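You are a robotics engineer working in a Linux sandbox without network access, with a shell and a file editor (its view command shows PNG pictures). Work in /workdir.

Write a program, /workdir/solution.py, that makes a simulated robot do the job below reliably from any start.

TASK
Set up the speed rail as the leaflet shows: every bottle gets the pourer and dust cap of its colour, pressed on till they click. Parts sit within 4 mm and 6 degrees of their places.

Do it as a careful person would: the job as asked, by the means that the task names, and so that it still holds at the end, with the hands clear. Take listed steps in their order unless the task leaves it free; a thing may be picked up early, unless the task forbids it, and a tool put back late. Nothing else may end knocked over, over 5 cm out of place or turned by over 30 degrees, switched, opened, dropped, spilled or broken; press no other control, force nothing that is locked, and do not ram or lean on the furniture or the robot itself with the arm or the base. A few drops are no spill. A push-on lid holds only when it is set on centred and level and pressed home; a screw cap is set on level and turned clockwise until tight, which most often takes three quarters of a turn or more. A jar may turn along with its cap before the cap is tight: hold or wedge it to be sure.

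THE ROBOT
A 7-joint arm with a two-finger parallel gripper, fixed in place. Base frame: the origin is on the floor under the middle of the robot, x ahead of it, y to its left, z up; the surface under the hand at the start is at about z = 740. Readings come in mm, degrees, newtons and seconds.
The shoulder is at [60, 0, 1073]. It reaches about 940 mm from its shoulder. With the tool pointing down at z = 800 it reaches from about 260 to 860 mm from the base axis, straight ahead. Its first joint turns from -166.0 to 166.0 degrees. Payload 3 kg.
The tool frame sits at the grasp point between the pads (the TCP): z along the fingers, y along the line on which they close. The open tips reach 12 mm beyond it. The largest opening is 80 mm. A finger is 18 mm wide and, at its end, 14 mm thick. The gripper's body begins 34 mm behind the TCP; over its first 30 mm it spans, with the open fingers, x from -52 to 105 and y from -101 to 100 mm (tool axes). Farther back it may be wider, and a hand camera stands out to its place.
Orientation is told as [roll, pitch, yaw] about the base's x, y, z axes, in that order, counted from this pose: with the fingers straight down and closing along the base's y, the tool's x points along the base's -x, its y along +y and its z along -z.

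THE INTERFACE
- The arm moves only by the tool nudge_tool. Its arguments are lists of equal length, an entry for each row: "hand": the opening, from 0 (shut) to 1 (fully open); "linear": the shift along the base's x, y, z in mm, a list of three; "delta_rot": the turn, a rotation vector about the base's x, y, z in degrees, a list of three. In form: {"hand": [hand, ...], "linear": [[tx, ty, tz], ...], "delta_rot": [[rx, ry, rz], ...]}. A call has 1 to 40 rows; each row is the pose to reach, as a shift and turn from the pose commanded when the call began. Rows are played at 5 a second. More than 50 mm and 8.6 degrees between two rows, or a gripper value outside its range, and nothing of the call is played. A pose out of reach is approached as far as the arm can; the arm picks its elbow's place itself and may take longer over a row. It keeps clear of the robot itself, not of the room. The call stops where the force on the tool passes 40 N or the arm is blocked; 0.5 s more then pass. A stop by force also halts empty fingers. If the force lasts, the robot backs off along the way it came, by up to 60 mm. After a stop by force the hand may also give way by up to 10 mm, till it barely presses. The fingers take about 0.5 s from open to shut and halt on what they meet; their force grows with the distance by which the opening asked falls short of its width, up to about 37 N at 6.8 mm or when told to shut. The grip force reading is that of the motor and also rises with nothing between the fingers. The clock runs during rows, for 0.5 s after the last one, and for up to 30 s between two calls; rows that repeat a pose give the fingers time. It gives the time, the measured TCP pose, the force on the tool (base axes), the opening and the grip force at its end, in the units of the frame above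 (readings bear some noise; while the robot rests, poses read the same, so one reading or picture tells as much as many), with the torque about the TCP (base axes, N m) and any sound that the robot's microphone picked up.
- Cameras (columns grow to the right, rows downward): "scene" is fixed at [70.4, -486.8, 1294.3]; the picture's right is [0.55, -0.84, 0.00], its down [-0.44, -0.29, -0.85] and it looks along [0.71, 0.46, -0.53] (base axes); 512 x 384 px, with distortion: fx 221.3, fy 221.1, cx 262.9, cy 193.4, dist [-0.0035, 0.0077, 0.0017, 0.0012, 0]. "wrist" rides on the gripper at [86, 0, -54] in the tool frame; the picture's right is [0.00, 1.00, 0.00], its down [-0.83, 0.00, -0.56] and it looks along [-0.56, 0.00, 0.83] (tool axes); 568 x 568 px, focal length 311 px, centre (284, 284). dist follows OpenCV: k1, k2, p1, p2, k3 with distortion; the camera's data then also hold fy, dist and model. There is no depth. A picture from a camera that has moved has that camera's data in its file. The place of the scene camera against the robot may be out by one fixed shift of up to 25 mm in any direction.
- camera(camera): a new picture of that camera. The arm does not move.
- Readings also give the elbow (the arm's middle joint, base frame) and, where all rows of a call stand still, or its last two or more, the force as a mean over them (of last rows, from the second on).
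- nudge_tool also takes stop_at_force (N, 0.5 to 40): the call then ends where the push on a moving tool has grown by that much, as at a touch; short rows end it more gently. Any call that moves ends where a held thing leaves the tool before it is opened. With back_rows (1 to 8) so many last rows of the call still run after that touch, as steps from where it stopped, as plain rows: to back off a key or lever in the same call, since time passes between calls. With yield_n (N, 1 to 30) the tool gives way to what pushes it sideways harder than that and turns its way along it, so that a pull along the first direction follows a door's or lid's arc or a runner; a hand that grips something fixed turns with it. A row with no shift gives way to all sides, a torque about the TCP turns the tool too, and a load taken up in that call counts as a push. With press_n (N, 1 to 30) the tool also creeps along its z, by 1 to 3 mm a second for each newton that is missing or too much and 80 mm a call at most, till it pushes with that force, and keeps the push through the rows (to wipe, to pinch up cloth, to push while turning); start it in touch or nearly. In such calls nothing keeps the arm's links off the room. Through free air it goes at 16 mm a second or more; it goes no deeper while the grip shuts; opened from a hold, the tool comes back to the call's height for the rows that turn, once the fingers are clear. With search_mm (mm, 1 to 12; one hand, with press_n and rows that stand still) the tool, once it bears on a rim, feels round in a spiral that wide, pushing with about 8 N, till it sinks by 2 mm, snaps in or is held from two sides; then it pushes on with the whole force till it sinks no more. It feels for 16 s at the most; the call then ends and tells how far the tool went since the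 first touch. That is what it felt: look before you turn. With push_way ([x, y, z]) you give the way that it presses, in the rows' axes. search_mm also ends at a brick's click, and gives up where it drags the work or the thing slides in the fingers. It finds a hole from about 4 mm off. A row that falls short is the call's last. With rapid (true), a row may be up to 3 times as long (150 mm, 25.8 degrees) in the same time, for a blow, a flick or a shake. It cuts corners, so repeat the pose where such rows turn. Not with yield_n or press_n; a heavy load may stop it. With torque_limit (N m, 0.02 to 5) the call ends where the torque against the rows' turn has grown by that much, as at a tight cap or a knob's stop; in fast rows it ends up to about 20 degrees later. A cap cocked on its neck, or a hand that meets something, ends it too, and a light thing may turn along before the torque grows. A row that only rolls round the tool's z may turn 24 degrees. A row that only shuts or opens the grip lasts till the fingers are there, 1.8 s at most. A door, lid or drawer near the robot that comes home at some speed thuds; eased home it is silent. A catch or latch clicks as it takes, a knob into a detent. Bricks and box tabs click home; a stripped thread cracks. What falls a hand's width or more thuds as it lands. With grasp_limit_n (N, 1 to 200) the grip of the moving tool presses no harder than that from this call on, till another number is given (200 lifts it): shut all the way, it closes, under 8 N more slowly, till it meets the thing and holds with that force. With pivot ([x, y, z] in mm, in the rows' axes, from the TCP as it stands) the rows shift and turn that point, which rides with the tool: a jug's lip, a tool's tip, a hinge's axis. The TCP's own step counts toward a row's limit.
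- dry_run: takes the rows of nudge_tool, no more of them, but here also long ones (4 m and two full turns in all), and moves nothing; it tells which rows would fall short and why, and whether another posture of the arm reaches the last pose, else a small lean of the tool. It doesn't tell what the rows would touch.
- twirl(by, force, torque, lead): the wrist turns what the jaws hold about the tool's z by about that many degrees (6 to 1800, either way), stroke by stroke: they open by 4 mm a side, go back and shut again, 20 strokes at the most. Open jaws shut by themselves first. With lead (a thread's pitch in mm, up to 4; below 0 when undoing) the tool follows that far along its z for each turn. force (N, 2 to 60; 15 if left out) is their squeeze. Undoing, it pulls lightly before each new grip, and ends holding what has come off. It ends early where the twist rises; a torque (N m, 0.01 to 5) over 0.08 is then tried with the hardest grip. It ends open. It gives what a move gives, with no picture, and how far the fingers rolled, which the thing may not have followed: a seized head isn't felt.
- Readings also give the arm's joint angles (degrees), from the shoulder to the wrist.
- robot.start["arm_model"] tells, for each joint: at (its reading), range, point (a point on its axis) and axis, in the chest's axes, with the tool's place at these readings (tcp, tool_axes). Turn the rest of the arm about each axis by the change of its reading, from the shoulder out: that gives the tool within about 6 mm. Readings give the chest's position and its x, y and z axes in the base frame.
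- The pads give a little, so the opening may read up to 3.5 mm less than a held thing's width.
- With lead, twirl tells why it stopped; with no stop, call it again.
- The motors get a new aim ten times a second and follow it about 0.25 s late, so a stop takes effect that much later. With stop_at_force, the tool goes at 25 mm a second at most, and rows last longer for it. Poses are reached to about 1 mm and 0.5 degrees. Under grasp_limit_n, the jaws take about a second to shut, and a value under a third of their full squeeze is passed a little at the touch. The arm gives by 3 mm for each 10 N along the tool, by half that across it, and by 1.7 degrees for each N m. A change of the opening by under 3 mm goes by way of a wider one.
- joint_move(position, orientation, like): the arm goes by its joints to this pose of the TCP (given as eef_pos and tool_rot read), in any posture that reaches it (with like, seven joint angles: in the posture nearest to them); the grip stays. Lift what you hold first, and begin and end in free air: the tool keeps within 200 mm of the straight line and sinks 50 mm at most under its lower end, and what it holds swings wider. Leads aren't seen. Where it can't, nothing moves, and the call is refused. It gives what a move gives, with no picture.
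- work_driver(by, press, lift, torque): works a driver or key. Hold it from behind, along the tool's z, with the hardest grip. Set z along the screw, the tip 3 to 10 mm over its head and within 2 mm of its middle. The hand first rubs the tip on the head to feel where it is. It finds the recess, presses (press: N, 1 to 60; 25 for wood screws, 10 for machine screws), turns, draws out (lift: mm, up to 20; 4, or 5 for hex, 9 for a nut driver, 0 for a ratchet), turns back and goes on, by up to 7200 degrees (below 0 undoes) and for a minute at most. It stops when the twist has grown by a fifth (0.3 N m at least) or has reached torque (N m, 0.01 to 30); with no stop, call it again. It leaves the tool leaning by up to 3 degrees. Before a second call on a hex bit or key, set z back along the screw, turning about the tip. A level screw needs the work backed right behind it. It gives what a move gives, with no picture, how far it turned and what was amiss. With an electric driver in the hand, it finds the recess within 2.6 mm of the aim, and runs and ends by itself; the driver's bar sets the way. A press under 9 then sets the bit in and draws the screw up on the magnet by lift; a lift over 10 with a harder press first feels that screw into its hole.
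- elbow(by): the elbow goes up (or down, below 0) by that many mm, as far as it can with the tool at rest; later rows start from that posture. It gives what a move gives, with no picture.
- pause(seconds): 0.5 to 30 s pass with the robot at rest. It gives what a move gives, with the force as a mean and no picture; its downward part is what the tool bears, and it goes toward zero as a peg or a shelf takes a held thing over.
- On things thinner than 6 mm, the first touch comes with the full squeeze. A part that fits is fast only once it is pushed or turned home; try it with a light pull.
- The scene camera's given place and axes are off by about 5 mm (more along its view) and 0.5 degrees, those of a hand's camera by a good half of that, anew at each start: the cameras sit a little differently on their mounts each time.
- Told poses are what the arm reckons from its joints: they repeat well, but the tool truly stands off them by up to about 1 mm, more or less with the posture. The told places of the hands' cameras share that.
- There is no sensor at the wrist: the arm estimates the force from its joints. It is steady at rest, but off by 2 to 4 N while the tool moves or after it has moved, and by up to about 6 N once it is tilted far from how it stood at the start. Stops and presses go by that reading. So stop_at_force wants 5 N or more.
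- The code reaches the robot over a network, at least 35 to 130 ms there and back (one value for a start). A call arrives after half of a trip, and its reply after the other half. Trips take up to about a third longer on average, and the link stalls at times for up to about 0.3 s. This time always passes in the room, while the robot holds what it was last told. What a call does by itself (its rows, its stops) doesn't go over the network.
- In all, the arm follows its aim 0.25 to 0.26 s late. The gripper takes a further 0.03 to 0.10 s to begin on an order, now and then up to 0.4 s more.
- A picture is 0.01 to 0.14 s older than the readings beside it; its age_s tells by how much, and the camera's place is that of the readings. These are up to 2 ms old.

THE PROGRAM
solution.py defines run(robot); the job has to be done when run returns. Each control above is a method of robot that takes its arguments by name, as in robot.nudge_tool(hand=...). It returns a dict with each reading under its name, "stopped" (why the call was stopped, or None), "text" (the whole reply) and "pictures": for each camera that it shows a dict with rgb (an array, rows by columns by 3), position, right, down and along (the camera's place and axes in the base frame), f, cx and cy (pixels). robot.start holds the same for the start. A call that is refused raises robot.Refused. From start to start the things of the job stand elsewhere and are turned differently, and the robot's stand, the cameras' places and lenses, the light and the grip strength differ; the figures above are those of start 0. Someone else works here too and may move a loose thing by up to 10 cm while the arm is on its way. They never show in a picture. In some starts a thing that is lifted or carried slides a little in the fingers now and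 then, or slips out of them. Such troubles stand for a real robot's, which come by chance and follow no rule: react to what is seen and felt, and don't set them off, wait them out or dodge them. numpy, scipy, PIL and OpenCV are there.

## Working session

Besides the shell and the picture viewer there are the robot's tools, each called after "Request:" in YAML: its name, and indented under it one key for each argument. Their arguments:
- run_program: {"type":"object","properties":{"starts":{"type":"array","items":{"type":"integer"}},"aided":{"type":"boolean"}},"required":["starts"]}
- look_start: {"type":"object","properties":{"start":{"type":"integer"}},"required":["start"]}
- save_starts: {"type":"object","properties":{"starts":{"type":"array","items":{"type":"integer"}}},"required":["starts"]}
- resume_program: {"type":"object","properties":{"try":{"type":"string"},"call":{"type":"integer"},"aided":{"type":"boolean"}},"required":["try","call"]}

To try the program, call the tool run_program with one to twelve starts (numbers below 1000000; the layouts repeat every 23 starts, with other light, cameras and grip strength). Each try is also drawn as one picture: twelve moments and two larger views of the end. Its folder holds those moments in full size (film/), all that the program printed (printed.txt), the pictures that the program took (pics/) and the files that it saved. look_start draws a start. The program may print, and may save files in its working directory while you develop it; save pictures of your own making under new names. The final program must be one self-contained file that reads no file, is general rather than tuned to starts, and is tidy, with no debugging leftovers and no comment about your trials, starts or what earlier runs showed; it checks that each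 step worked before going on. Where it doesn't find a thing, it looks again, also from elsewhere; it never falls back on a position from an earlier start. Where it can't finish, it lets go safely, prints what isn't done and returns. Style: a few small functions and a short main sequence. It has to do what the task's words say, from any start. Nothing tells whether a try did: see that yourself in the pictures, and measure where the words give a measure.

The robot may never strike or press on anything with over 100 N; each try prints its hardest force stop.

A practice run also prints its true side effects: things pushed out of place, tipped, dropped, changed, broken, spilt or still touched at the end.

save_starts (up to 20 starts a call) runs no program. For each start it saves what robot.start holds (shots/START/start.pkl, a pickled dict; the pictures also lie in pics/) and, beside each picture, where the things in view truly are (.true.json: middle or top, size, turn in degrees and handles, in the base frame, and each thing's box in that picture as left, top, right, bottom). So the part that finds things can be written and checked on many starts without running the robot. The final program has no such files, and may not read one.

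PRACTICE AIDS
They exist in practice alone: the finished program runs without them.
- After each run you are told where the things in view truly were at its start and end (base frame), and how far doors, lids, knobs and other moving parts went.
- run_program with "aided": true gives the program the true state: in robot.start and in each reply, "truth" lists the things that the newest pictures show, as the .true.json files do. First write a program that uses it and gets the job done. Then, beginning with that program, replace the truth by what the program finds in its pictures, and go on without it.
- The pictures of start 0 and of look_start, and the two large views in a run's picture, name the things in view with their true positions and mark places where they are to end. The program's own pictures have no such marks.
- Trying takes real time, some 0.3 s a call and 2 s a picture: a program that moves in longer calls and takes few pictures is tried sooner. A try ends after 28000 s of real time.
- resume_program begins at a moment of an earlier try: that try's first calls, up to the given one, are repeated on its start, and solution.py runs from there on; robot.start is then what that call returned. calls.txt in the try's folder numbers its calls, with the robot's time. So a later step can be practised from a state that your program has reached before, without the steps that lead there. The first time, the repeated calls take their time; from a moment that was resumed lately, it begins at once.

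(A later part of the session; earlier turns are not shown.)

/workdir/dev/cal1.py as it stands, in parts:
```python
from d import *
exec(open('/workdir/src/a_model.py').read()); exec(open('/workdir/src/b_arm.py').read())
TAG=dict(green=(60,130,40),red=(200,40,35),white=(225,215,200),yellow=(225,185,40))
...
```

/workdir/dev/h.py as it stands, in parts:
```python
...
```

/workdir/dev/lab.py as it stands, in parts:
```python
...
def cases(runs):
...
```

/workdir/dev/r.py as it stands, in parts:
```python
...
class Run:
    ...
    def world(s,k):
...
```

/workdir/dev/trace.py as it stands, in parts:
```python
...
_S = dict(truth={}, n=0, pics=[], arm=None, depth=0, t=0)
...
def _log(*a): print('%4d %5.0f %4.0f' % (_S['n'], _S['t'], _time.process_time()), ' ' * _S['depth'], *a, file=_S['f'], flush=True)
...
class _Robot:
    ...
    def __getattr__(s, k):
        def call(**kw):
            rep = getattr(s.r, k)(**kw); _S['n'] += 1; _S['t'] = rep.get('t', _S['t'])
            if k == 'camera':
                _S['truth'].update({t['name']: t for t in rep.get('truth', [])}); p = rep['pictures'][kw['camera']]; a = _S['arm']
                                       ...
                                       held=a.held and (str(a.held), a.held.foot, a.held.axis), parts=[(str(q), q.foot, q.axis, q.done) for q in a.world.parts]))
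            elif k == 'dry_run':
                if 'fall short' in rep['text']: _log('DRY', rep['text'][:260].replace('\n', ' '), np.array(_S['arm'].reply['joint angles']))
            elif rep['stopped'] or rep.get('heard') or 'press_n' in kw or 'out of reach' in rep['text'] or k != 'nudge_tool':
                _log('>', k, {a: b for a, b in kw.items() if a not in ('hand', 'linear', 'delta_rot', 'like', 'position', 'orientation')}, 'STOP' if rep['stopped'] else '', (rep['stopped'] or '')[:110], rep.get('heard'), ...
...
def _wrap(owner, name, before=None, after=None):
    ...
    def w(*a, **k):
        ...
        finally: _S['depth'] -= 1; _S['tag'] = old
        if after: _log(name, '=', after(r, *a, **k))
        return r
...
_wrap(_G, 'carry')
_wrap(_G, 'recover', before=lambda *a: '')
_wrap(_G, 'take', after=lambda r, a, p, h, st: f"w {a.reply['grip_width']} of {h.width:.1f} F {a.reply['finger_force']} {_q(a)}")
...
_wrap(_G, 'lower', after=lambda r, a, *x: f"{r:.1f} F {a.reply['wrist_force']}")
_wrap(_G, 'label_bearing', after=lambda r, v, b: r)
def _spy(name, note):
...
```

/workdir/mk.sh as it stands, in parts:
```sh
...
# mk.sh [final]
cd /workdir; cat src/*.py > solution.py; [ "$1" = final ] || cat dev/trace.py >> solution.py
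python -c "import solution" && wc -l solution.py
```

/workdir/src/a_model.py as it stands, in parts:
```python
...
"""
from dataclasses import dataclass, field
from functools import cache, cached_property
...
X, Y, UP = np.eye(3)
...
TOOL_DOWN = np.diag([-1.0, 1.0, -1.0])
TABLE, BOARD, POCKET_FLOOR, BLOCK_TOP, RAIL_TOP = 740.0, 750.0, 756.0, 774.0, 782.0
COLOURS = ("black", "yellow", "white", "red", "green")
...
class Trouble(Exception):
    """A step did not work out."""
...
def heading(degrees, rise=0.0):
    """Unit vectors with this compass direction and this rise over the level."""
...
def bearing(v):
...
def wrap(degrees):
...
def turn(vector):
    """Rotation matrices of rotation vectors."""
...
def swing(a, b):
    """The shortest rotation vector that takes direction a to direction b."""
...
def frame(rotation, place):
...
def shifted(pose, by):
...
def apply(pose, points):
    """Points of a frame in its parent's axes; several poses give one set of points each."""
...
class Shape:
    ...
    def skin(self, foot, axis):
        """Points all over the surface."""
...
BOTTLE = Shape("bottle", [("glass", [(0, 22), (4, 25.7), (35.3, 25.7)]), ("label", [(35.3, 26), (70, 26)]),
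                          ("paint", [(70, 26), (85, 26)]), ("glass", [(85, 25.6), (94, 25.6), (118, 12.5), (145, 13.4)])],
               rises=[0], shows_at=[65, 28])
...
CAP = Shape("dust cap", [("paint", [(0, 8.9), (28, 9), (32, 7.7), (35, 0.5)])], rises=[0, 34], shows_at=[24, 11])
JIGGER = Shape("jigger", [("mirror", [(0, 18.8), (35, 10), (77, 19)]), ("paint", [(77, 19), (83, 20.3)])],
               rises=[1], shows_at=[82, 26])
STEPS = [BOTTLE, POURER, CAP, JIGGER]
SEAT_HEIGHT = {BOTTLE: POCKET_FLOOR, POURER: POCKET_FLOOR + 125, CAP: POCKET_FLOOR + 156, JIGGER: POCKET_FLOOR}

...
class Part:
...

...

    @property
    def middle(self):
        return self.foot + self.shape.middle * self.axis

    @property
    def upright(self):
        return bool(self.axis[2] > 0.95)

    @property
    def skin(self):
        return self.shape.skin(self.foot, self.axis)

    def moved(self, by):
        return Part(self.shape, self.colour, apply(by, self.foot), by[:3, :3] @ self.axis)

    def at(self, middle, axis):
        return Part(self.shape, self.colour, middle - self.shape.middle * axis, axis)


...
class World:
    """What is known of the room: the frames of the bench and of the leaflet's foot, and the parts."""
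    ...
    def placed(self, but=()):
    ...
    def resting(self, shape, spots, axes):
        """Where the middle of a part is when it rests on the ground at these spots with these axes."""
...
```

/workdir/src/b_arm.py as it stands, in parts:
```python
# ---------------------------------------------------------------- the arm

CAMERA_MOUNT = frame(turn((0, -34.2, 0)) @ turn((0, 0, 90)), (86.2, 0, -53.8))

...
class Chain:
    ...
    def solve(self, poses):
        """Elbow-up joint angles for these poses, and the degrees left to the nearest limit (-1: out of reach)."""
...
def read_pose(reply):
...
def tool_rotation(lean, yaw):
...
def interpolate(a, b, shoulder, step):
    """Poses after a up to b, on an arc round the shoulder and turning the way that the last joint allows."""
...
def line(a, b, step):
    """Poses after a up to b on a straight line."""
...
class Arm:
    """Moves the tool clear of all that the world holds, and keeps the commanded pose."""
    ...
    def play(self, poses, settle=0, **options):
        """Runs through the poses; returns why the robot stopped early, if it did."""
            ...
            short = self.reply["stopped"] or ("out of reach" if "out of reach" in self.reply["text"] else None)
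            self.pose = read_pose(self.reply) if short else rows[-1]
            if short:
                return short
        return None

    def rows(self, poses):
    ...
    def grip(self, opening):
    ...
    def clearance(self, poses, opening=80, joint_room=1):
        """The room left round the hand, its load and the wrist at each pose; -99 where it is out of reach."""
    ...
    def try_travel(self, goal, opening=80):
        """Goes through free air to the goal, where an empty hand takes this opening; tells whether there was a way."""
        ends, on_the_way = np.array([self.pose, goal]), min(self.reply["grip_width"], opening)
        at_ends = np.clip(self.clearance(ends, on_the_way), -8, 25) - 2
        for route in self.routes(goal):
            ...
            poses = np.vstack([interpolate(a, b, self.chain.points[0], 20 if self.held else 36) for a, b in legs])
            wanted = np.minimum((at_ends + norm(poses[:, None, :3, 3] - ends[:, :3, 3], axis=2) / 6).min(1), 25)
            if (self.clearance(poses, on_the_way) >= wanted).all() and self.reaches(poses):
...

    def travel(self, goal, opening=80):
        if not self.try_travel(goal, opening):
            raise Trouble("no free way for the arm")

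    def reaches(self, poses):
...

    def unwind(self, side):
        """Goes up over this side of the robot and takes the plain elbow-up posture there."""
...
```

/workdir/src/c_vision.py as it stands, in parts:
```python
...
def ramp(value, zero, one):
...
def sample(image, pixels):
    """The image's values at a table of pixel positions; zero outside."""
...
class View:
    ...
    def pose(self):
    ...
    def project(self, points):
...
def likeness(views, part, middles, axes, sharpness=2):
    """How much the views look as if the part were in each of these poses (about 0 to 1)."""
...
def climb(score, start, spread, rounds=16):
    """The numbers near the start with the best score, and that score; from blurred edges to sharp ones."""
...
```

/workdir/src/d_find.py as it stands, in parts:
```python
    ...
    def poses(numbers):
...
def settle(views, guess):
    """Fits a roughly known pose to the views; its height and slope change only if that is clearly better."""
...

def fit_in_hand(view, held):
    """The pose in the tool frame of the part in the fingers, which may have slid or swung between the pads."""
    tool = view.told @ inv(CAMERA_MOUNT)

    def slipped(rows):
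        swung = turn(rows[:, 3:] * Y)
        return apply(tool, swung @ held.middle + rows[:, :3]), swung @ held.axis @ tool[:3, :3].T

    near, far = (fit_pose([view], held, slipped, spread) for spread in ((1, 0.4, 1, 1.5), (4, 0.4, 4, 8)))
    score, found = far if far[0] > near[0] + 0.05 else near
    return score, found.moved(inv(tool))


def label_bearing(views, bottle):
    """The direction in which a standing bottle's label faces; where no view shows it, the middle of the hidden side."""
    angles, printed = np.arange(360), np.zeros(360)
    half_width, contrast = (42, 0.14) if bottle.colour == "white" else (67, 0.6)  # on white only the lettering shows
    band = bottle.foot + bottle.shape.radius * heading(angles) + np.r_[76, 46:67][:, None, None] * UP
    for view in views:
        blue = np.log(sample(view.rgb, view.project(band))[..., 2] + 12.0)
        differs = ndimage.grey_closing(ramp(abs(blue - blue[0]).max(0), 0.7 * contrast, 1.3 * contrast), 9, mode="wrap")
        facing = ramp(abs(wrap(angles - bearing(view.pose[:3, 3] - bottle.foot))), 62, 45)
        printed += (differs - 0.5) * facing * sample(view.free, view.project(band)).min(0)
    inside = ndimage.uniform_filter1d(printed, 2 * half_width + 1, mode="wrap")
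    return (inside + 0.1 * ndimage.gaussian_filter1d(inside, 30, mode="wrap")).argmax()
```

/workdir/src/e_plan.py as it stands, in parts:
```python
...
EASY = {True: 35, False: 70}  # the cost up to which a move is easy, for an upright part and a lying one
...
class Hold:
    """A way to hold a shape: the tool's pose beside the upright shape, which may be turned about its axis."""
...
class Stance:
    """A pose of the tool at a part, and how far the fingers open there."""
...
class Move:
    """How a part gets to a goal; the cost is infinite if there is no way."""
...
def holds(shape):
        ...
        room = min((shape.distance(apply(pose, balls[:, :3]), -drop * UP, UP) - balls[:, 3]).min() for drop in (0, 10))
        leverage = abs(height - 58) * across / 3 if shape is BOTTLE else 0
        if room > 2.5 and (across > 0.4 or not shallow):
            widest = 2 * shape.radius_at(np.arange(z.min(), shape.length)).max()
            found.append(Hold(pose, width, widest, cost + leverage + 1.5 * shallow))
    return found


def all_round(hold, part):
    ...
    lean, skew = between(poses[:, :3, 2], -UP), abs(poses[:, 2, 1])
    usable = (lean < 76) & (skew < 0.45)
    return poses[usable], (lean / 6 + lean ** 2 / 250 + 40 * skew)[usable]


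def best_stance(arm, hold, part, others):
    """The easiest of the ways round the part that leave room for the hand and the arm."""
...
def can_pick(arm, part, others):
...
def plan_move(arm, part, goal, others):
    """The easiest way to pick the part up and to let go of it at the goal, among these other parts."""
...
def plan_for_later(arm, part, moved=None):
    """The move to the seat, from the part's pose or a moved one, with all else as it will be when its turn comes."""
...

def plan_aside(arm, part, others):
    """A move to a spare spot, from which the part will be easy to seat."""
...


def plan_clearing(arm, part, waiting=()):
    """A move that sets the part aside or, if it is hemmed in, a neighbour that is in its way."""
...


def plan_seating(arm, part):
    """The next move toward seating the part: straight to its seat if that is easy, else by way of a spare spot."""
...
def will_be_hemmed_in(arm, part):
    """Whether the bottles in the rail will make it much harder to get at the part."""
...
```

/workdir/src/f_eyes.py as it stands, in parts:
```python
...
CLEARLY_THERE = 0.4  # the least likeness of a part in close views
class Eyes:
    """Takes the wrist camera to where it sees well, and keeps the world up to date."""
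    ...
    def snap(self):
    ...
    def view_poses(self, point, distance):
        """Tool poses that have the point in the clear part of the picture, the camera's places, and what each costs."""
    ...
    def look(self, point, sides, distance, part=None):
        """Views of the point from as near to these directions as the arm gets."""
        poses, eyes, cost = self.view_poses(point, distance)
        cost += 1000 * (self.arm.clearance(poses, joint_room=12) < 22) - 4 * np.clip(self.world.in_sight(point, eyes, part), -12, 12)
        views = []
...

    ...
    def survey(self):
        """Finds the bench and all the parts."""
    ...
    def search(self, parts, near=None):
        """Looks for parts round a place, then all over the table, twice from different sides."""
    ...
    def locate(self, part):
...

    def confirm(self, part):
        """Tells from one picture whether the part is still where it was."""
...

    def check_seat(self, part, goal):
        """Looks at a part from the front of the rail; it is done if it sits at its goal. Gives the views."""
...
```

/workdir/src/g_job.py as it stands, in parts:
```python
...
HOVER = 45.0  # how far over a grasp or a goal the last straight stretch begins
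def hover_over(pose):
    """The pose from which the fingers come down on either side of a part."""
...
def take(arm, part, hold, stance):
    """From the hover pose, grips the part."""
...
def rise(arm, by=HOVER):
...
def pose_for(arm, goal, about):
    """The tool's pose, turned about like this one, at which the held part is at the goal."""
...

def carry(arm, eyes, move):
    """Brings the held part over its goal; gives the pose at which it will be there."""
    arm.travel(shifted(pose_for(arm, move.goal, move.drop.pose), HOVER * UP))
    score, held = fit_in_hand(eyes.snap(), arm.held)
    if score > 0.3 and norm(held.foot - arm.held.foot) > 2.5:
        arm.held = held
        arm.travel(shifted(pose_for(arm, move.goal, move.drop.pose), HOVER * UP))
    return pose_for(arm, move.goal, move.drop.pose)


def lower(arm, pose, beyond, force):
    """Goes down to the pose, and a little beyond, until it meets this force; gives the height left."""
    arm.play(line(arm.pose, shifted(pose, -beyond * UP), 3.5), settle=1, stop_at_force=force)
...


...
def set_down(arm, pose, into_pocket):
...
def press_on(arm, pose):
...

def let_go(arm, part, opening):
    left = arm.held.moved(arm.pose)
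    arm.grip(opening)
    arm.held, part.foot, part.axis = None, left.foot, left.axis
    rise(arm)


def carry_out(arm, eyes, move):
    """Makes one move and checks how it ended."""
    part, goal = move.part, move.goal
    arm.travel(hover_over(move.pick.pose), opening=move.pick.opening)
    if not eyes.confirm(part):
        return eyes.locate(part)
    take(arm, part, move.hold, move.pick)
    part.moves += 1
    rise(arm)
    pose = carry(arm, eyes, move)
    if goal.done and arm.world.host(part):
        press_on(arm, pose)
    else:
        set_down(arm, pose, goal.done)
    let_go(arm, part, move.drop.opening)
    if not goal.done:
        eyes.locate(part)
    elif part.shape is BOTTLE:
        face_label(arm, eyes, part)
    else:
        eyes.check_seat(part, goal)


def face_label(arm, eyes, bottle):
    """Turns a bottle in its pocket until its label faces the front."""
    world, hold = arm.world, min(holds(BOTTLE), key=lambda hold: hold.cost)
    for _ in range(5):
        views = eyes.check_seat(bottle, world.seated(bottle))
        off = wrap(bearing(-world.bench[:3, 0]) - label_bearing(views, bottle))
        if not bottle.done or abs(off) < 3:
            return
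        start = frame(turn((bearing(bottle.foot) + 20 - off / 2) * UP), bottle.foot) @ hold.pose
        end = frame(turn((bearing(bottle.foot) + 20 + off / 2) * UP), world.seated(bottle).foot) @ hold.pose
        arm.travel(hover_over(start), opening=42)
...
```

View /tmp/a.png

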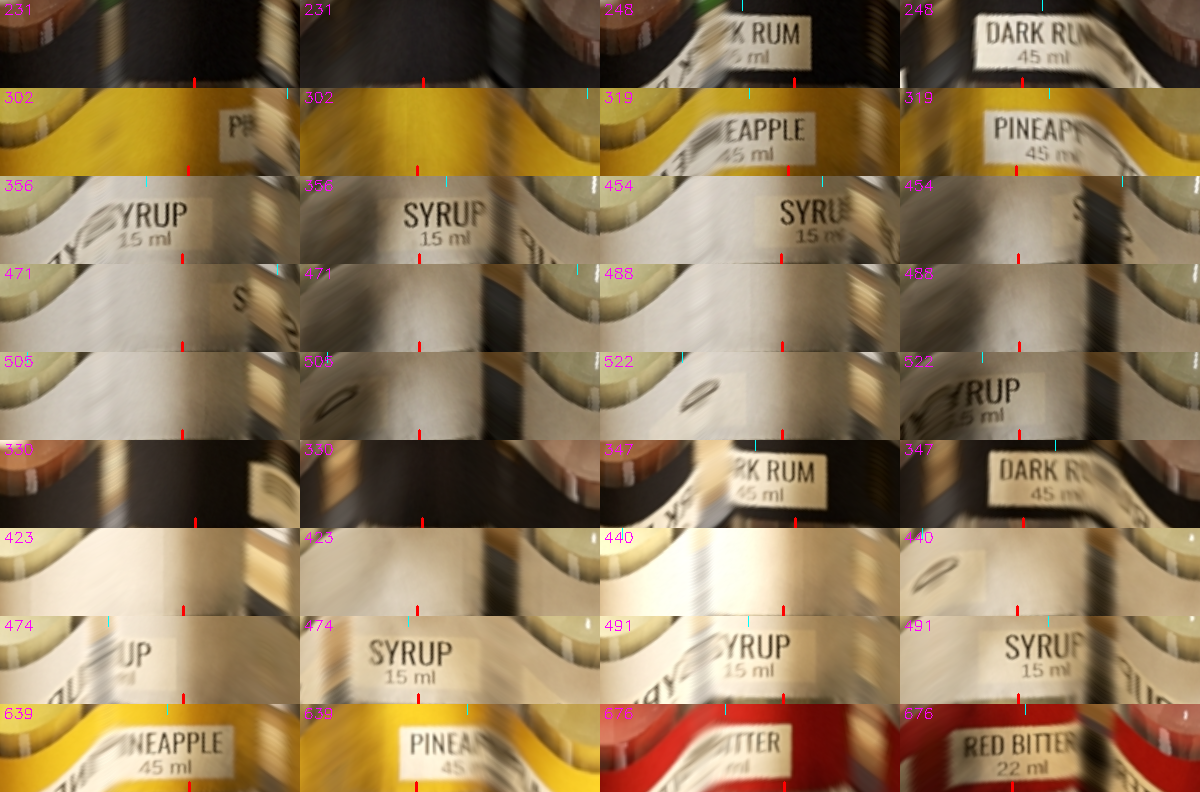

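```bash
cd /workdir && python - <<'EOF'
import re
p='src/d_find.py';s=open(p).read()
i=s.index('def label_bearing')
s=s[:i]+'''def label_bearing(views, bottle):
    """The direction in which a standing bottle's name faces; where no view shows it, the middle of the hidden side."""
    angles, lettered = np.arange(360), np.zeros(360)
    band = bottle.foot + bottle.shape.radius * heading(angles) + np.arange(55, 66)[:, None, None] * bottle.axis
    for view in views:
        shade = np.log(sample(view.rgb, view.project(band)).mean(2) + 25)
        strokes = ramp(np.sort(ndimage.black_tophat(shade, (1, 9)), 0)[-3], 0.1, 0.2)
        aside = abs(wrap(angles - bearing(view.pose[:3, 3] - bottle.foot)))
        clear = ramp(aside, 55, 40) * sample(view.free, view.project(band)).min(0)
        lettered += (ndimage.grey_closing(strokes, 15, mode="wrap") - 0.5) * clear + aside / 1e5
    usual = 83 if bottle.colour == "white" else 115
    fits = [width * ndimage.uniform_filter1d(lettered, width, mode="wrap") - 0.05 * abs(width - usual)
            for width in range(usual - 14, usual + 15, 2)]
    return np.max(fits, 0).argmax()
'''
open(p,'w').write(s)
EOF
cat > /tmp/t.py <<'EOF'
import sys; sys.path.insert(0,'/workdir/dev')
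from lab import *
out=[]
for run,n,vs,p,yaw in cases(sys.argv[1:]):
    out.append('%s %.0f:%+.0f'%(p.colour[0],wrap(yaw-180),wrap(label_bearing(vs,p)-yaw)))
print(' | '.join(out))
EOF
cp /tmp/t.py dev/t_label.py; python /tmp/t.py 009_start0 009_start1
```

```text
b -180:+9 | b -8:+0 | b -2:-2 | b 3:+0 | y 137:-2 | y -1:-2 | y 3:-1 | w -4:-1 | w 8:+0 | w 19:-2 | w -3:+1 | w 9:+1 | w 72:+1 | w 127:+54 | w -178:-1 | w -123:-56 | w -68:-2 | w -13:-2 | w 0:-1 | w 12:+0 | w 22:-2 | w -4:+2 | w 8:-1 | w 19:-2 | w -3:+1 | w 9:+0 | w 20:-4 | b 164:+25 | b 5:+1 | b 1:+1 | b 5:-2 | b 2:-1 | w -163:-16 | w -128:-51 | w -96:+1 | w -42:+4 | w -2:-5 | w 10:+1 | w 17:+3 | w 22:-3 | w -2:+1 | w 11:+0 | w 18:+1 | y 17:-4 | y -1:-2 | r -25:-2 | r -1:-1
```

```bash
cd /workdir && python - <<'EOF'
def sub(p,a,b):
    s=open(p).read(); assert s.count(a)==1,(p,a); open(p,'w').write(s.replace(a,b))
sub('src/a_model.py','740.0, 750.0, 756.0','740.0, 750.0, 758.0')
sub('src/a_model.py','POURER: POCKET_FLOOR + 125, CAP: POCKET_FLOOR + 156','POURER: POCKET_FLOOR + 124, CAP: POCKET_FLOOR + 155')
sub('src/b_arm.py','# ---------------------------------------------------------------- the arm','\n\n# ---------------------------------------------------------------- the arm')
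sub('src/b_arm.py','''            wanted = np.minimum((at_ends + norm(poses[:, None, :3, 3] - ends[:, :3, 3], axis=2) / 6).min(1), 25)''',
'''            wanted = np.minimum((at_ends + norm(poses[:, None, :2, 3] - ends[:, :2, 3], axis=2) / 6).min(1), 25)''')
sub('src/b_arm.py','np.clip(self.clearance(ends, on_the_way), -8, 25) - 2','np.clip(self.clearance(ends, on_the_way), -8, 16) - 2')
sub('src/b_arm.py','''        if not self.try_travel(goal, opening):
            raise Trouble("no free way for the arm")
''','''        if self.twisted and not self.held:
            self.unwind()
        if not (self.try_travel(goal, opening) or self.unwind() and self.try_travel(goal, opening)):
            raise Trouble("no free way for the arm")
''')
s=open('src/b_arm.py').read()
s=s[:s.index('    def unwind')]+'''    @property
    def twisted(self):
        return abs(self.reply["joint angles"][2]) > 85

    def unwind(self, side=None):
        """Goes high up on this side of the robot and takes the plain elbow-up posture; tells whether it could."""
        side = np.clip(bearing(self.pose[:3, 3]), -45, 75) if side is None else side
        goal = frame(tool_rotation(5 * Y, side), self.chain.points[0] * (1, 1, 0) + 430 * heading(side) + 1130 * UP)
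        if self.world.bench is None:
            self.play(line(self.pose, shifted(self.pose, (goal - self.pose)[2, 3] * UP), 36))
        elif not self.try_travel(goal):
            return False
        orientation = Rotation.from_matrix(goal[:3, :3] @ TOOL_DOWN).as_euler("xyz", degrees=True)
        self.reply = self.robot.joint_move(position=goal[:3, 3].tolist(), orientation=orientation.tolist(),
                                           like=self.chain.solve(goal[None])[0][0].tolist())
        self.pose = read_pose(self.reply) if self.reply["stopped"] else goal
        return not self.reply["stopped"]
'''
open('src/b_arm.py','w').write(s)

# planner: no long levers on bottles
sub('src/e_plan.py','''        if room > 2.5 and (across > 0.4 or not shallow):''','''        if room > 2.5 and (across > 0.4 or not shallow):''')
sub('src/e_plan.py','''    usable = (lean < 76) & (skew < 0.45)
    return poses[usable], (lean / 6 + lean ** 2 / 250 + 40 * skew)[usable]''','''    lever = norm((poses[:, :3, 3] - part.foot - 56 * part.axis)[:, :2], axis=1) * (part.shape is BOTTLE)
    usable = (lean < 76) & (skew < 0.45) & (lever < 40)
    return poses[usable], (lean / 6 + lean ** 2 / 250 + 40 * skew + lever / 3)[usable]''')
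sub('src/e_plan.py','''        leverage = abs(height - 58) * across / 3 if shape is BOTTLE else 0
''','')
sub('src/e_plan.py','cost + leverage + 1.5 * shallow','cost + 1.5 * shallow')
EOF
cat dev/t11.py; cat dev/par.sh
```

```text
from t10 import *
def show(w,m,why,t0):
    p=m.part;loc=lambda p:'%s%s'%(apply(inv(w.bench),p.foot).round()[:2],'' if p.upright else ' L%.0f'%wrap(bearing(p.axis)-bearing(w.bench[:3,0])))
    if m.cost>20: print('  ',why,p,loc(p),'->','SEAT' if m.goal.done else loc(m.goal),desc((m.hold,m.pick,m.drop)),'%.0fs'%(time.time()-t0),flush=True)
    p.foot,p.axis,p.done=m.goal.foot,m.goal.axis,m.goal.done;p.moves+=1
for s in map(int,sys.argv[1:]):
    w,arm=setup(s);T0=time.time();print(s)
    for p in w.parts:
        t0=time.time()
        if p.shape is not BOTTLE and will_be_hemmed_in(arm,p):
            while not p.moves:
                m=plan_clearing(arm,p)
                if not m: print('   CANNOT STAGE',p);break
                show(w,m,'stage',t0);t0=time.time()
    for sh in STEPS:
        for p in sorted([p for p in w.parts if p.shape is sh],key=lambda p:p.upright):
            while not p.done:
                t0=time.time();m=plan_seating(arm,p)
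                if not m: print('   CANNOT',p);break
                show(w,m,'seat',t0)
    print('   moves',sum(p.moves for p in w.parts),'%.0fs'%(time.time()-T0))
#!/bin/bash
# par.sh script args... : splits args over two processes
export OMP_NUM_THREADS=1 OPENBLAS_NUM_THREADS=1 OPENCV_FOR_THREADS_NUM=1
s=$1; shift; a=(); b=(); i=0
for x in "$@"; do if (( i%2 )); then b+=($x); else a+=($x); fi; i=$((i+1)); done
python $s ${a[@]} > /tmp/o1 2>&1 & python $s ${b[@]} > /tmp/o2 2>&1; wait; cat /tmp/o1 /tmp/o2
```

```bash
cd /workdir && cat > dev/sub.py <<'EOF'
def sub(p,a,b):
    p='/workdir/'+p; s=open(p).read(); assert s.count(a)==1,(p,s.count(a),a); open(p,'w').write(s.replace(a,b))
def between(p,a,b,new):
    "replace from a up to (not including) b; b None = end"
    p='/workdir/'+p; s=open(p).read(); i=s.index(a); j=len(s) if b is None else s.index(b,i); open(p,'w').write(s[:i]+new+s[j:])
EOF
python - <<'EOF'
import sys; sys.path.insert(0,'dev')
from sub import *
between('src/d_find.py','def fit_in_hand','def label_bearing','''def fit_in_hand(view, held):
    """The pose in the tool frame of the part in the fingers, which may have slid or swung between the pads."""
    tool = view.told @ inv(CAMERA_MOUNT)

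    def slid(rows):
        swung = turn(rows[:, 3:] * Y)
        return swung @ held.middle + rows[:, :3], swung @ held.axis

    def score(rows, sharpness):
        middles, axes = slid(rows)
        doubt = 0.12 * np.tanh(norm(rows / (12, 4, 12, 30), axis=1))
        return likeness([view], held, apply(tool, middles), axes @ tool[:3, :3].T, sharpness) - doubt

    fits = [climb(score, np.zeros(4), spread) for spread in ((1, 0.4, 1, 2), (4, 0.4, 4, 6), (2, 0.4, 2, 20))]
    numbers, best = max(fits, key=lambda fit: fit[1])
    return best, held.at(*(values[0] for values in slid(numbers[None])))


''')
sub('src/b_arm.py','''            self.pose = read_pose(self.reply) if short else rows[-1]
''','''            self.pose = read_pose(self.reply) if short else rows[-1]
            if self.held and (self.reply["grip_width"] < 2 or "left the tool" in (short or "")):
                lost, self.held = self.held, None
                raise Trouble(f"the {lost} slipped from the fingers")
''')
between('src/e_plan.py','def plan_aside','def plan_clearing','''def poses_on(world, part, spot):
    """Ways to leave the part on a spot: standing and, unless it stands now, lying with its top away from the robot."""
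    shape = part.shape
    lying = [] if part.upright else heading(bearing(spot) + np.arange(-110, 111, 55), shape.rises[0])
    return [part.at(world.resting(shape, spot + (shape.middle - shape.length / 2) * axis, axis), axis) for axis in [UP, *lying]]


def plan_aside(arm, part, others):
    """A move to a spare spot, from which the part will be easy to seat."""
    best, lowest = Move(), np.inf
    if not can_pick(arm, part, others):
        return best
    for spot in spare_spots(arm.world, part):
        for goal in poses_on(arm.world, part, spot):
            move = plan_move(arm, part, goal, others)
            if move.cost < lowest and (cost := move.cost + plan_for_later(arm, part, goal).cost) < lowest:
                best, lowest = move, cost
        if lowest < best.cost + EASY[part.upright]:
            break
    return best


''')
sub('src/f_eyes.py','''        poses, eyes, cost = self.view_poses(point, distance)
''','''        if self.arm.twisted:
            self.arm.unwind()
        poses, eyes, cost = self.view_poses(point, distance)
''')
between('src/f_eyes.py','    def check_seat',None,'''    def follow_hold(self):
        """Looks whether the held part has slid in the fingers, and notes where it now is."""
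        held = self.arm.held
        score, found = fit_in_hand(self.snap(), held)
        slid = score > 0.28 and (norm(found.foot - held.foot) > 2.5 or between(found.axis, held.axis) > 4)
        if slid:
            self.arm.held = found
        return slid

    def check_seat(self, part):
        """Looks at the part's seat from the front of the rail and notes whether it sits there. Gives the views."""
        goal, front = self.world.seated(part), bearing(-self.world.bench[:3, 0])
        views = self.look(goal.middle, heading(front + np.array([40, 0, -40]), 35), 130 + 0.7 * part.shape.length, part)
        score, found = settle(views, goal)
        part.foot, part.axis = found.foot, found.axis
        part.done = bool(score > CLEARLY_THERE and norm(found.foot - goal.foot) < 3.5 and between(found.axis, UP) < 5)
        return views
''')
between('src/g_job.py','def carry(','def lower','''def carry(arm, eyes, move):
    """Brings the held part over its goal, and anew if it slides on the way; gives the pose at which it will be there."""
    eyes.follow_hold()
    for _ in range(3):
        pose = pose_for(arm, move.goal, move.drop.pose)
        arm.travel(shifted(pose, HOVER * UP))
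        if not eyes.follow_hold():
            return pose
    raise Trouble(f"the {move.part} keeps sliding in the fingers")


''')
between('src/g_job.py','def let_go',None,'''def let_go(arm, part, opening):
    left = arm.held.moved(arm.pose)
    arm.held, part.foot, part.axis = None, left.foot, left.axis
    arm.grip(opening)
    rise(arm)


def face_label(arm, eyes, bottle):
    """Turns a bottle in its pocket until its label faces the front."""
    world, hold = arm.world, min(holds(BOTTLE), key=lambda hold: hold.cost + hold.pose[2, 2])
    for turns in range(5):
        off = wrap(bearing(-world.bench[:3, 0]) - label_bearing(eyes.check_seat(bottle), bottle))
        if not bottle.done or abs(off) < 2.5 + turns / 2 or turns == 4:
            return
        start = frame(turn((bearing(bottle.foot) + 20 - off / 2) * UP), bottle.foot) @ hold.pose
        end = frame(turn((bearing(bottle.foot) + 20 + off / 2) * UP), world.seated(bottle).foot) @ hold.pose
        arm.travel(hover_over(start), opening=42)
        take(arm, bottle, hold, Stance(0, start, 42))
        rise(arm, 4)
        arm.play(interpolate(arm.pose, shifted(end, 4 * UP), arm.chain.points[0], 40), settle=1)
        lower(arm, end, 2, 7)
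        let_go(arm, bottle, 42)


def carry_out(arm, eyes, move):
    """Makes one move and looks how it ended."""
    part, goal = move.part, move.goal
    arm.travel(hover_over(move.pick.pose), opening=move.pick.opening)
    if eyes.confirm(part):
        take(arm, part, move.hold, move.pick)
        rise(arm)
        pose = carry(arm, eyes, move)
        if goal.done and arm.world.host(part):
            press_on(arm, pose)
        else:
            set_down(arm, pose, goal.done)
        let_go(arm, part, move.drop.opening)
        part.moves += 1
        if goal.done and part.shape is BOTTLE:
            face_label(arm, eyes, part)
        elif goal.done:
            eyes.check_seat(part)
    if not part.done:
        eyes.locate(part)


def put_away(arm, part):
    """Sets the held part down on a spare spot or, failing that, on whatever is under it."""
    world, width, now = arm.world, arm.reply["grip_width"], arm.held.moved(arm.pose)
    hold = Hold(inv(frame(turn(swing(UP, arm.held.axis)), arm.held.foot)), width, width, 0)
    for goal in (goal for spot in spare_spots(world, now) for goal in poses_on(world, now, spot)):
        stance = best_stance(arm, hold, goal, world.placed())
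        if stance.cost < np.inf and arm.try_travel(shifted(stance.pose, HOVER * UP)):
            break
    lower(arm, arm.pose, arm.held.moved(arm.pose).skin[:, 2].min() - TABLE, 7)
    let_go(arm, part, width + 12)


def free_hand(arm, part):
    """After a mishap, backs off upward and empties the hand."""
    with suppress(Trouble):
        if arm.pose[2, 3] < 1020:
            rise(arm)
    with suppress(Trouble):
        if arm.held:
            put_away(arm, part)


def attempt(arm, eyes, move):
    """Makes a move; if it goes wrong, frees the hand and finds the part and its neighbours again."""
    try:
        carry_out(arm, eyes, move)
    except Trouble as trouble:
        print(f"Trying again: {trouble}.")
        where = arm.pose[:3, 3]
        free_hand(arm, move.part)
        eyes.look_after_mishap(move.part, where)


# ---------------------------------------------------------------- the job

def clear_the_rail(arm, eyes):
    """Sets aside the small parts that would be hard to get at once the bottles stand in the rail."""
    for part in arm.world.placed():
        for _ in range(5):
            if part.shape is BOTTLE or part.foot is None or part.moves or not will_be_hemmed_in(arm, part):
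                break
            if not (move := plan_clearing(arm, part)):
                break
            attempt(arm, eyes, move)


def seat(arm, eyes, part):
    """Brings a part to its place, in as many moves as that takes."""
    host = arm.world.host(part)
    for _ in range(8):
        if part.foot is None:
            eyes.search([part])
        if part.done or part.foot is None or (host and not host.done):
            return
        if move := plan_seating(arm, part):
            attempt(arm, eyes, move)
        else:
            eyes.locate(part)


def set_up_rail(arm, eyes):
    eyes.survey()
    clear_the_rail(arm, eyes)
    for shape in STEPS:
        parts = [part for part in arm.world.parts if part.shape is shape]
        for part in sorted(parts, key=lambda part: part.foot is None or part.upright):
            seat(arm, eyes, part)


def run(robot):
    world = World([Part(shape, colour) for shape in STEPS for colour in (["steel"] if shape is JIGGER else COLOURS)])
    arm = Arm(robot, world)
    try:
        set_up_rail(arm, Eyes(arm))
    except (Trouble, robot.Refused) as trouble:
        print(f"Stopped: {trouble}.")
    with suppress(Trouble, robot.Refused):
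        free_hand(arm, arm.held)
        arm.unwind()
    left = [str(part) for part in world.parts if not part.done]
    print(f"Not done: {', '.join(left)}." if left else "The speed rail is set up.")
''')
sub('src/a_model.py','from dataclasses import','from contextlib import suppress\nfrom dataclasses import')
sub('src/f_eyes.py','''    def confirm(self, part):''','''    def look_after_mishap(self, part, where):
        """Finds a part again that may have fallen at this place, and the loose ones that it may have hit."""
        self.arm.robot.pause(seconds=3)
        seated = self.world.seated(part)
        if part.foot is None and norm((where - seated.foot)[:2]) < 25:
            part.foot, part.axis = seated.foot + 5 * UP, UP
        if part.foot is None:
            self.search([part], near=where)
        else:
            self.locate(part)
        for other in self.world.placed([part]):
            if not other.done and norm((other.middle - where)[:2]) < 70 + part.shape.length:
                self.locate(other)

    def confirm(self, part):''')
sub('dev/trace.py',"_wrap(_G, 'recover', before=lambda *a: '')","_wrap(_G, 'put_away', before=lambda *a: '')\n_wrap(_G, 'press_on')\n_wrap(_G, 'plan_seating', after=lambda r, a, p: '' if r else f'NO PLAN {p}')")
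sub('dev/trace.py',"if after: _log(name, '=', after(r, *a, **k))","if after and (txt := after(r, *a, **k)): _log(name, '=', txt)")
sub('dev/trace.py',"elif rep['stopped'] or rep.get('heard')","elif (rep['stopped'] and 'as was asked' not in rep['stopped']) or rep.get('heard')")
sub('dev/trace.py',"_log('DRY', rep['text'][:260].replace('\\n', ' '), np.array(_S['arm'].reply['joint angles']))","_log('DRY', rep['text'].split('(', 1)[-1][:70].replace('\\n', ' '), np.round(_S['arm'].reply['joint angles']))")
sub('dev/trace.py',"after=lambda r, v, b: r)","after=lambda r, v, b: str(r))")
sub('dev/trace.py',"""f"q {np.round(a.reply['joint angles'])} ik {np.round(a.chain.solve(a.pose[None])[0][0])}\"""","""f"q {np.round(a.reply['joint angles']).astype(int)}\"""")
EOF
./mk.sh; cd dev; time ./par.sh t11.py 1 2 3 5 6 8 2>&1 | cut -c1-150
```

```text
1444 solution.py
Still running in the background as job /tmp/bash_jobs.1000/e8f46dd90457 (pid 2898).
```

Request:
run_program:
  starts: [0,4,7]
  aided: true

```text
start 0: the program ran to its end; ended at 1258 s after 893 calls; force stops 0; side effects: none; picture: runs/010_start0/film.png
truly, at the start (base frame, mm): small rum bottle middle [775.0, -396.0, 822.0], turned 46.0 degrees; small pineapple bottle middle [452.0, 13.0, 812.0], turned -6.0 degrees; small syrup bottle middle [753.0, -101.0, 822.0], turned -154.0 degrees; small bitter bottle middle [740.0, 390.0, 812.0], turned 64.0 degrees; small lime bottle middle [824.0, 278.0, 812.0], turned -7.0 degrees; short jigger middle [434.0, -337.0, 760.0], turned -94.0 degrees; black pourer middle [480.0, -66.0, 770.0], turned 171.0 degrees; black dust cap middle [588.0, 146.0, 768.0], turned 148.0 degrees; yellow pourer middle [447.0, 110.0, 770.0], turned 102.0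 degrees; yellow dust cap middle [453.0, -182.0, 758.0], turned 101.0 degrees; white pourer middle [454.0, 286.0, 770.0], turned 166.0 degrees; white dust cap middle [534.0, -370.0, 768.0], turned 23.0 degrees; red pourer middle [625.0, 346.0, 780.0], turned -81.0 degrees; red dust cap middle [752.0, -233.0, 768.0], turned -75.0 degrees; green pourer middle [714.0, 247.0, 780.0], turned 115.0 degrees; green dust cap middle [673.0, -277.0, 768.0], turned 26.0 degrees
truly, at the end (base frame, mm): small rum bottle middle [664.0, 156.0, 830.0], turned -89.0 degrees; small pineapple bottle middle [663.0, 84.0, 830.0], turned -87.0 degrees; small syrup bottle middle [663.0, 11.0, 830.0], turned -89.0 degrees; small bitter bottle middle [664.0, -60.0, 830.0], turned -92.0 degrees; small lime bottle middle [664.0, -132.0, 830.0], turned -55.0 degrees; short jigger middle [664.0, -199.0, 799.0], turned 145.0 degrees; black pourer middle [664.0, 156.0, 912.0], turned -173.0 degrees; black dust cap middle [664.0, 156.0, 932.0], turned 155.0 degrees; yellow pourer middle [663.0, 84.0, 912.0], turned 133.0 degrees; yellow dust cap middle [663.0, 84.0, 932.0], turned 130.0 degrees; white pourer middle [663.0, 11.0, 912.0], turned -179.0 degrees; white dust cap middle [663.0, 11.0, 932.0], turned 61.0 degrees; red pourer middle [664.0, -60.0, 912.0], turned -148.0 degrees; red dust cap middle [664.0, -60.0, 932.0], turned -86.0 degrees; green pourer middle [664.0, -132.0, 912.0], turned -35.0 degrees; green dust cap middle [664.0, -132.0, 932.0], turned 47.0 degrees
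Trying again: no free way for the arm.
The speed rail is set up.

start 4: the program ran to its end; ended at 1711 s after 1015 calls; force stops 0; side effects: none; picture: runs/010_start4/film.png
truly, at the start (base frame, mm): small rum bottle middle [660.0, -629.0, 812.0], turned 2.0 degrees; small pineapple bottle middle [749.0, -183.0, 822.0], turned -107.0 degrees; small syrup bottle middle [549.0, -565.0, 822.0], turned -99.0 degrees; small bitter bottle middle [688.0, 136.0, 822.0], turned 19.0 degrees; small lime bottle middle [814.0, 78.0, 812.0], turned 136.0 degrees; short jigger middle [458.0, -412.0, 781.0], turned -119.0 degrees; black pourer middle [735.0, 35.0, 780.0], turned -33.0 degrees; black dust cap middle [471.0, -222.0, 758.0], turned -103.0 degrees; yellow pourer middle [566.0, 58.0, 780.0], turned -18.0 degrees; yellow dust cap middle [796.0, -464.0, 758.0], turned 21.0 degrees; white pourer middle [483.0, 89.0, 770.0], turned 42.0 degrees; white dust cap middle [680.0, -491.0, 768.0], turned 24.0 degrees; red pourer middle [458.0, -311.0, 770.0], turned -155.0 degrees; red dust cap middle [515.0, -263.0, 768.0], turned -133.0 degrees; green pourer middle [438.0, -46.0, 770.0], turned -57.0 degrees; green dust cap middle [570.0, -117.0, 768.0], turned -53.0 degrees
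truly, at the end (base frame, mm): small rum bottle middle [664.0, -46.0, 830.0], turned -84.0 degrees; small pineapple bottle middle [664.0, -117.0, 830.0], turned -87.0 degrees; small syrup bottle middle [665.0, -189.0, 830.0], turned -90.0 degrees; small bitter bottle middle [665.0, -261.0, 830.0], turned -92.0 degrees; small lime bottle middle [664.0, -334.0, 830.0], turned -56.0 degrees; short jigger middle [664.0, -400.0, 799.0], turned -125.0 degrees; black pourer middle [664.0, -46.0, 912.0], turned -41.0 degrees; black dust cap middle [664.0, -46.0, 932.0], turned -103.0 degrees; yellow pourer middle [664.0, -117.0, 912.0], turned -78.0 degrees; yellow dust cap middle [796.0, -464.0, 758.0], turned 21.0 degrees; white pourer middle [665.0, -189.0, 912.0], turned -2.0 degrees; white dust cap middle [665.0, -189.0, 932.0], turned 51.0 degrees; red pourer middle [665.0, -261.0, 912.0], turned -170.0 degrees; red dust cap middle [665.0, -261.0, 932.0], turned -141.0 degrees; green pourer middle [664.0, -334.0, 912.0], turned -93.0 degrees; green dust cap middle [664.0, -334.0, 932.0], turned -85.0 degrees
Trying again: the way down to the yellow dust cap is blocked.
Trying again: out of reach.
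Trying again: out of reach.
Trying again: out of reach.
Trying again: out of reach.
Not done: yellow dust cap.

start 7: the program ran to its end; ended at 2462 s after 1662 calls; force stops 0; side effects: none; picture: runs/010_start7/film.png
truly, at the start (base frame, mm): small rum bottle middle [440.0, -450.0, 812.0], turned -122.0 degrees; small pineapple bottle middle [513.0, 191.0, 822.0], turned -76.0 degrees; small syrup bottle middle [523.0, -186.0, 822.0], turned -100.0 degrees; small bitter bottle middle [809.0, 91.0, 812.0], turned -150.0 degrees; small lime bottle middle [649.0, 254.0, 812.0], turned -69.0 degrees; short jigger middle [675.0, -597.0, 760.0], turned 0.0 degrees; black pourer middle [549.0, -355.0, 780.0], turned -24.0 degrees; black dust cap middle [614.0, -443.0, 768.0], turned 174.0 degrees; yellow pourer middle [581.0, 39.0, 780.0], turned 45.0 degrees; yellow dust cap middle [605.0, -531.0, 768.0], turned -52.0 degrees; white pourer middle [686.0, 81.0, 780.0], turned -161.0 degrees; white dust cap middle [744.0, -23.0, 768.0], turned -123.0 degrees; red pourer middle [773.0, 22.0, 780.0], turned 95.0 degrees; red dust cap middle [449.0, -226.0, 758.0], turned -80.0 degrees; green pourer middle [451.0, -85.0, 770.0], turned 21.0 degrees; green dust cap middle [730.0, -197.0, 768.0], turned -56.0 degrees
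truly, at the end (base frame, mm): small rum bottle middle [664.0, 5.0, 830.0], turned -90.0 degrees; small pineapple bottle middle [664.0, -68.0, 830.0], turned -88.0 degrees; small syrup bottle middle [664.0, -140.0, 830.0], turned -120.0 degrees; small bitter bottle middle [664.0, -211.0, 830.0], turned -89.0 degrees; small lime bottle middle [664.0, -284.0, 830.0], turned -110.0 degrees; short jigger middle [737.0, -688.0, 760.0], turned 53.0 degrees; black pourer middle [664.0, 5.0, 912.0], turned -23.0 degrees; black dust cap middle [664.0, 5.0, 932.0], turned -164.0 degrees; yellow pourer middle [664.0, -68.0, 912.0], turned -15.0 degrees; yellow dust cap middle [664.0, -68.0, 932.0], turned -16.0 degrees; white pourer middle [664.0, -140.0, 912.0], turned -86.0 degrees; white dust cap middle [664.0, -140.0, 932.0], turned 128.0 degrees; red pourer middle [664.0, -211.0, 912.0], turned 96.0 degrees; red dust cap middle [664.0, -211.0, 932.0], turned -97.0 degrees; green pourer middle [664.0, -284.0, 912.0], turned -23.0 degrees; green dust cap middle [664.0, -284.0, 932.0], turned -95.0 degrees
Trying again: the white dust cap slipped from the fingers.
Trying again: the white dust cap did not click.
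Not done: white dust cap, steel jigger.
```

```bash
cat /tmp/o1 /tmp/o2 | cut -c1-140 | head -70
```

```text
1
   CANNOT STAGE steel jigger
   CANNOT STAGE black pourer
   CANNOT STAGE black dust cap
   CANNOT STAGE yellow pourer
   CANNOT STAGE yellow dust cap
   CANNOT STAGE white pourer
   CANNOT STAGE white dust cap
   CANNOT STAGE red pourer
   CANNOT STAGE red dust cap
   CANNOT STAGE green pourer
   CANNOT STAGE green dust cap
   CANNOT black bottle
   CANNOT white bottle
   CANNOT yellow bottle
   CANNOT red bottle
   CANNOT green bottle
   CANNOT white pourer
   CANNOT black pourer
   CANNOT yellow pourer
   CANNOT red pourer
   CANNOT green pourer
   CANNOT black dust cap
   CANNOT yellow dust cap
   CANNOT white dust cap
   CANNOT red dust cap
   CANNOT green dust cap
   CANNOT steel jigger
   moves 0 472s
3
   CANNOT STAGE steel jigger
   CANNOT STAGE black pourer
   CANNOT STAGE black dust cap
   CANNOT STAGE yellow pourer
   CANNOT STAGE yellow dust cap
   CANNOT STAGE white pourer
   CANNOT STAGE white dust cap
   CANNOT STAGE red pourer
   CANNOT STAGE red dust cap
   CANNOT STAGE green pourer
   CANNOT STAGE green dust cap
   CANNOT black bottle
   CANNOT yellow bottle
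   CANNOT white bottle
   CANNOT red bottle
   CANNOT green bottle
   CANNOT white pourer
   CANNOT black pourer
   CANNOT yellow pourer
   CANNOT red pourer
   CANNOT green pourer
   CANNOT red dust cap
   CANNOT green dust cap
   CANNOT black dust cap
   CANNOT yellow dust cap
   CANNOT white dust cap
   CANNOT steel jigger
   moves 0 664s
6
   CANNOT STAGE steel jigger
   CANNOT STAGE black pourer
   CANNOT STAGE black dust cap
   CANNOT STAGE yellow pourer
   CANNOT STAGE yellow dust cap
   CANNOT STAGE white pourer
   CANNOT STAGE white dust cap
   CANNOT STAGE red pourer
   CANNOT STAGE red dust cap
   CANNOT STAGE green pourer
   CANNOT STAGE green dust cap
```

```bash
cd /workdir && pkill -f t11.py; grep -n "World(" dev/t10.py; cat > dev/lg.sh <<'EOF'
#!/bin/bash
# lg.sh run from to
awk -v a=$2 -v b=$3 '$1>=a && $1<=b' /workdir/runs/$1/log.txt | sed -E 's/ +/ /g; s/truetilt/tt/g' | cut -d' ' -f1,2,5- | awk '/DRY/{d++; if(d>1) next} !/DRY/{d=0} {print}' | cut -c1-${4:-190}
EOF
chmod +x dev/lg.sh; grep -n "EXC\|NO PLAN" runs/010_start*/log.txt | cut -c1-130 | head -30; python dev/t_label.py 010_start0 010_start4 010_start7
```

```text
5:    w=World([Part(*ident(n),r[2],r[3]) for n,r in Rr.items()],B,L)
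runs/010_start0/log.txt:194: 833  1167   65    EXC carry Trouble('no free way for the arm')
runs/010_start4/log.txt:46: 248   335   47    EXC take Trouble('the way down to the yellow dust cap is blocked')
runs/010_start4/log.txt:55: 272   397   52   EXC carry_out Trouble('out of reach')
runs/010_start4/log.txt:64: 304   472   58   EXC carry_out Trouble('out of reach')
runs/010_start4/log.txt:73: 336   546   64   EXC carry_out Trouble('out of reach')
runs/010_start4/log.txt:82: 368   619   69   EXC carry_out Trouble('out of reach')
runs/010_start4/log.txt:217: 852  1368  103  plan_seating = NO PLAN yellow dust cap
runs/010_start4/log.txt:219: 861  1398  111  plan_seating = NO PLAN yellow dust cap
runs/010_start4/log.txt:221: 870  1421  120  plan_seating = NO PLAN yellow dust cap
runs/010_start4/log.txt:223: 879  1448  129  plan_seating = NO PLAN yellow dust cap
runs/010_start4/log.txt:225: 888  1479  136  plan_seating = NO PLAN yellow dust cap
runs/010_start4/log.txt:227: 897  1506  145  plan_seating = NO PLAN yellow dust cap
runs/010_start4/log.txt:229: 906  1528  153  plan_seating = NO PLAN yellow dust cap
runs/010_start7/log.txt:241: 899  1267   96   EXC carry_out Trouble('the white dust cap slipped from the fingers')
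runs/010_start7/log.txt:252: 924  1314   98    EXC press_on Trouble('the white dust cap did not click')
runs/010_start7/log.txt:288:1094  1568  113  plan_seating = NO PLAN white dust cap
runs/010_start7/log.txt:290:1103  1579  117  plan_seating = NO PLAN white dust cap
runs/010_start7/log.txt:333:1289  1847  134  plan_seating = NO PLAN white dust cap
runs/010_start7/log.txt:335:1298  1858  137  plan_seating = NO PLAN white dust cap
runs/010_start7/log.txt:337:1307  1869  141  plan_seating = NO PLAN white dust cap
runs/010_start7/log.txt:428:1571  2231  163  plan_seating = NO PLAN steel jigger
runs/010_start7/log.txt:430:1581  2255  166  plan_seating = NO PLAN steel jigger
runs/010_start7/log.txt:432:1592  2283  169  plan_seating = NO PLAN steel jigger
runs/010_start7/log.txt:434:1603  2311  172  plan_seating = NO PLAN steel jigger
runs/010_start7/log.txt:436:1614  2338  175  plan_seating = NO PLAN steel jigger
runs/010_start7/log.txt:438:1625  2368  179  plan_seating = NO PLAN steel jigger
runs/010_start7/log.txt:440:1636  2395  182  plan_seating = NO PLAN steel jigger
runs/010_start7/log.txt:442:1647  2423  185  plan_seating = NO PLAN steel jigger
b -179:+23 | b -3:+62 | b -3:-1 | b 1:+9 | b -7:+3 | b -7:+1 | b 0:+0 | y 137:+1 | y -3:+57 | y -3:+3 | y 3:-2 | w -57:-1 | w 1:-70 | w 1:+0 | r 72:+0 | r -2:+54 | r -2:+1 | g 97:+29 | g -31:-161 | g -31:-37 | g 35:+26 | g -30:-161 | g -30:+31 | g 35:+28 | b -178:+14 | b 6:+48 | b 6:-12 | y -54:-1 | y 3:-29 | y 3:+1 | w -17:+4 | w 0:-8 | w 0:+1 | r 49:+2 | r -2:+32 | r -2:+2 | g 167:+37 | g -17:-159 | g -17:-31 | g 31:+31 | g -30:-146 | g -30:-32 | g 34:+32 | b 13:-1 | b 0:+8 | b 0:+2 | y -61:-5 | y 7:-21 | y 7:+4 | y 2:-3 | w -40:+3 | w 1:-29 | w 1:+0 | r -120:-6 | r 3:+37 | r 3:+4 | r 1:+0 | g -54:-31 | g 35:-50 | g 35:+29 |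 g -30:-34 | g 35:-36 | g 35:+27 | g -19:-34
```

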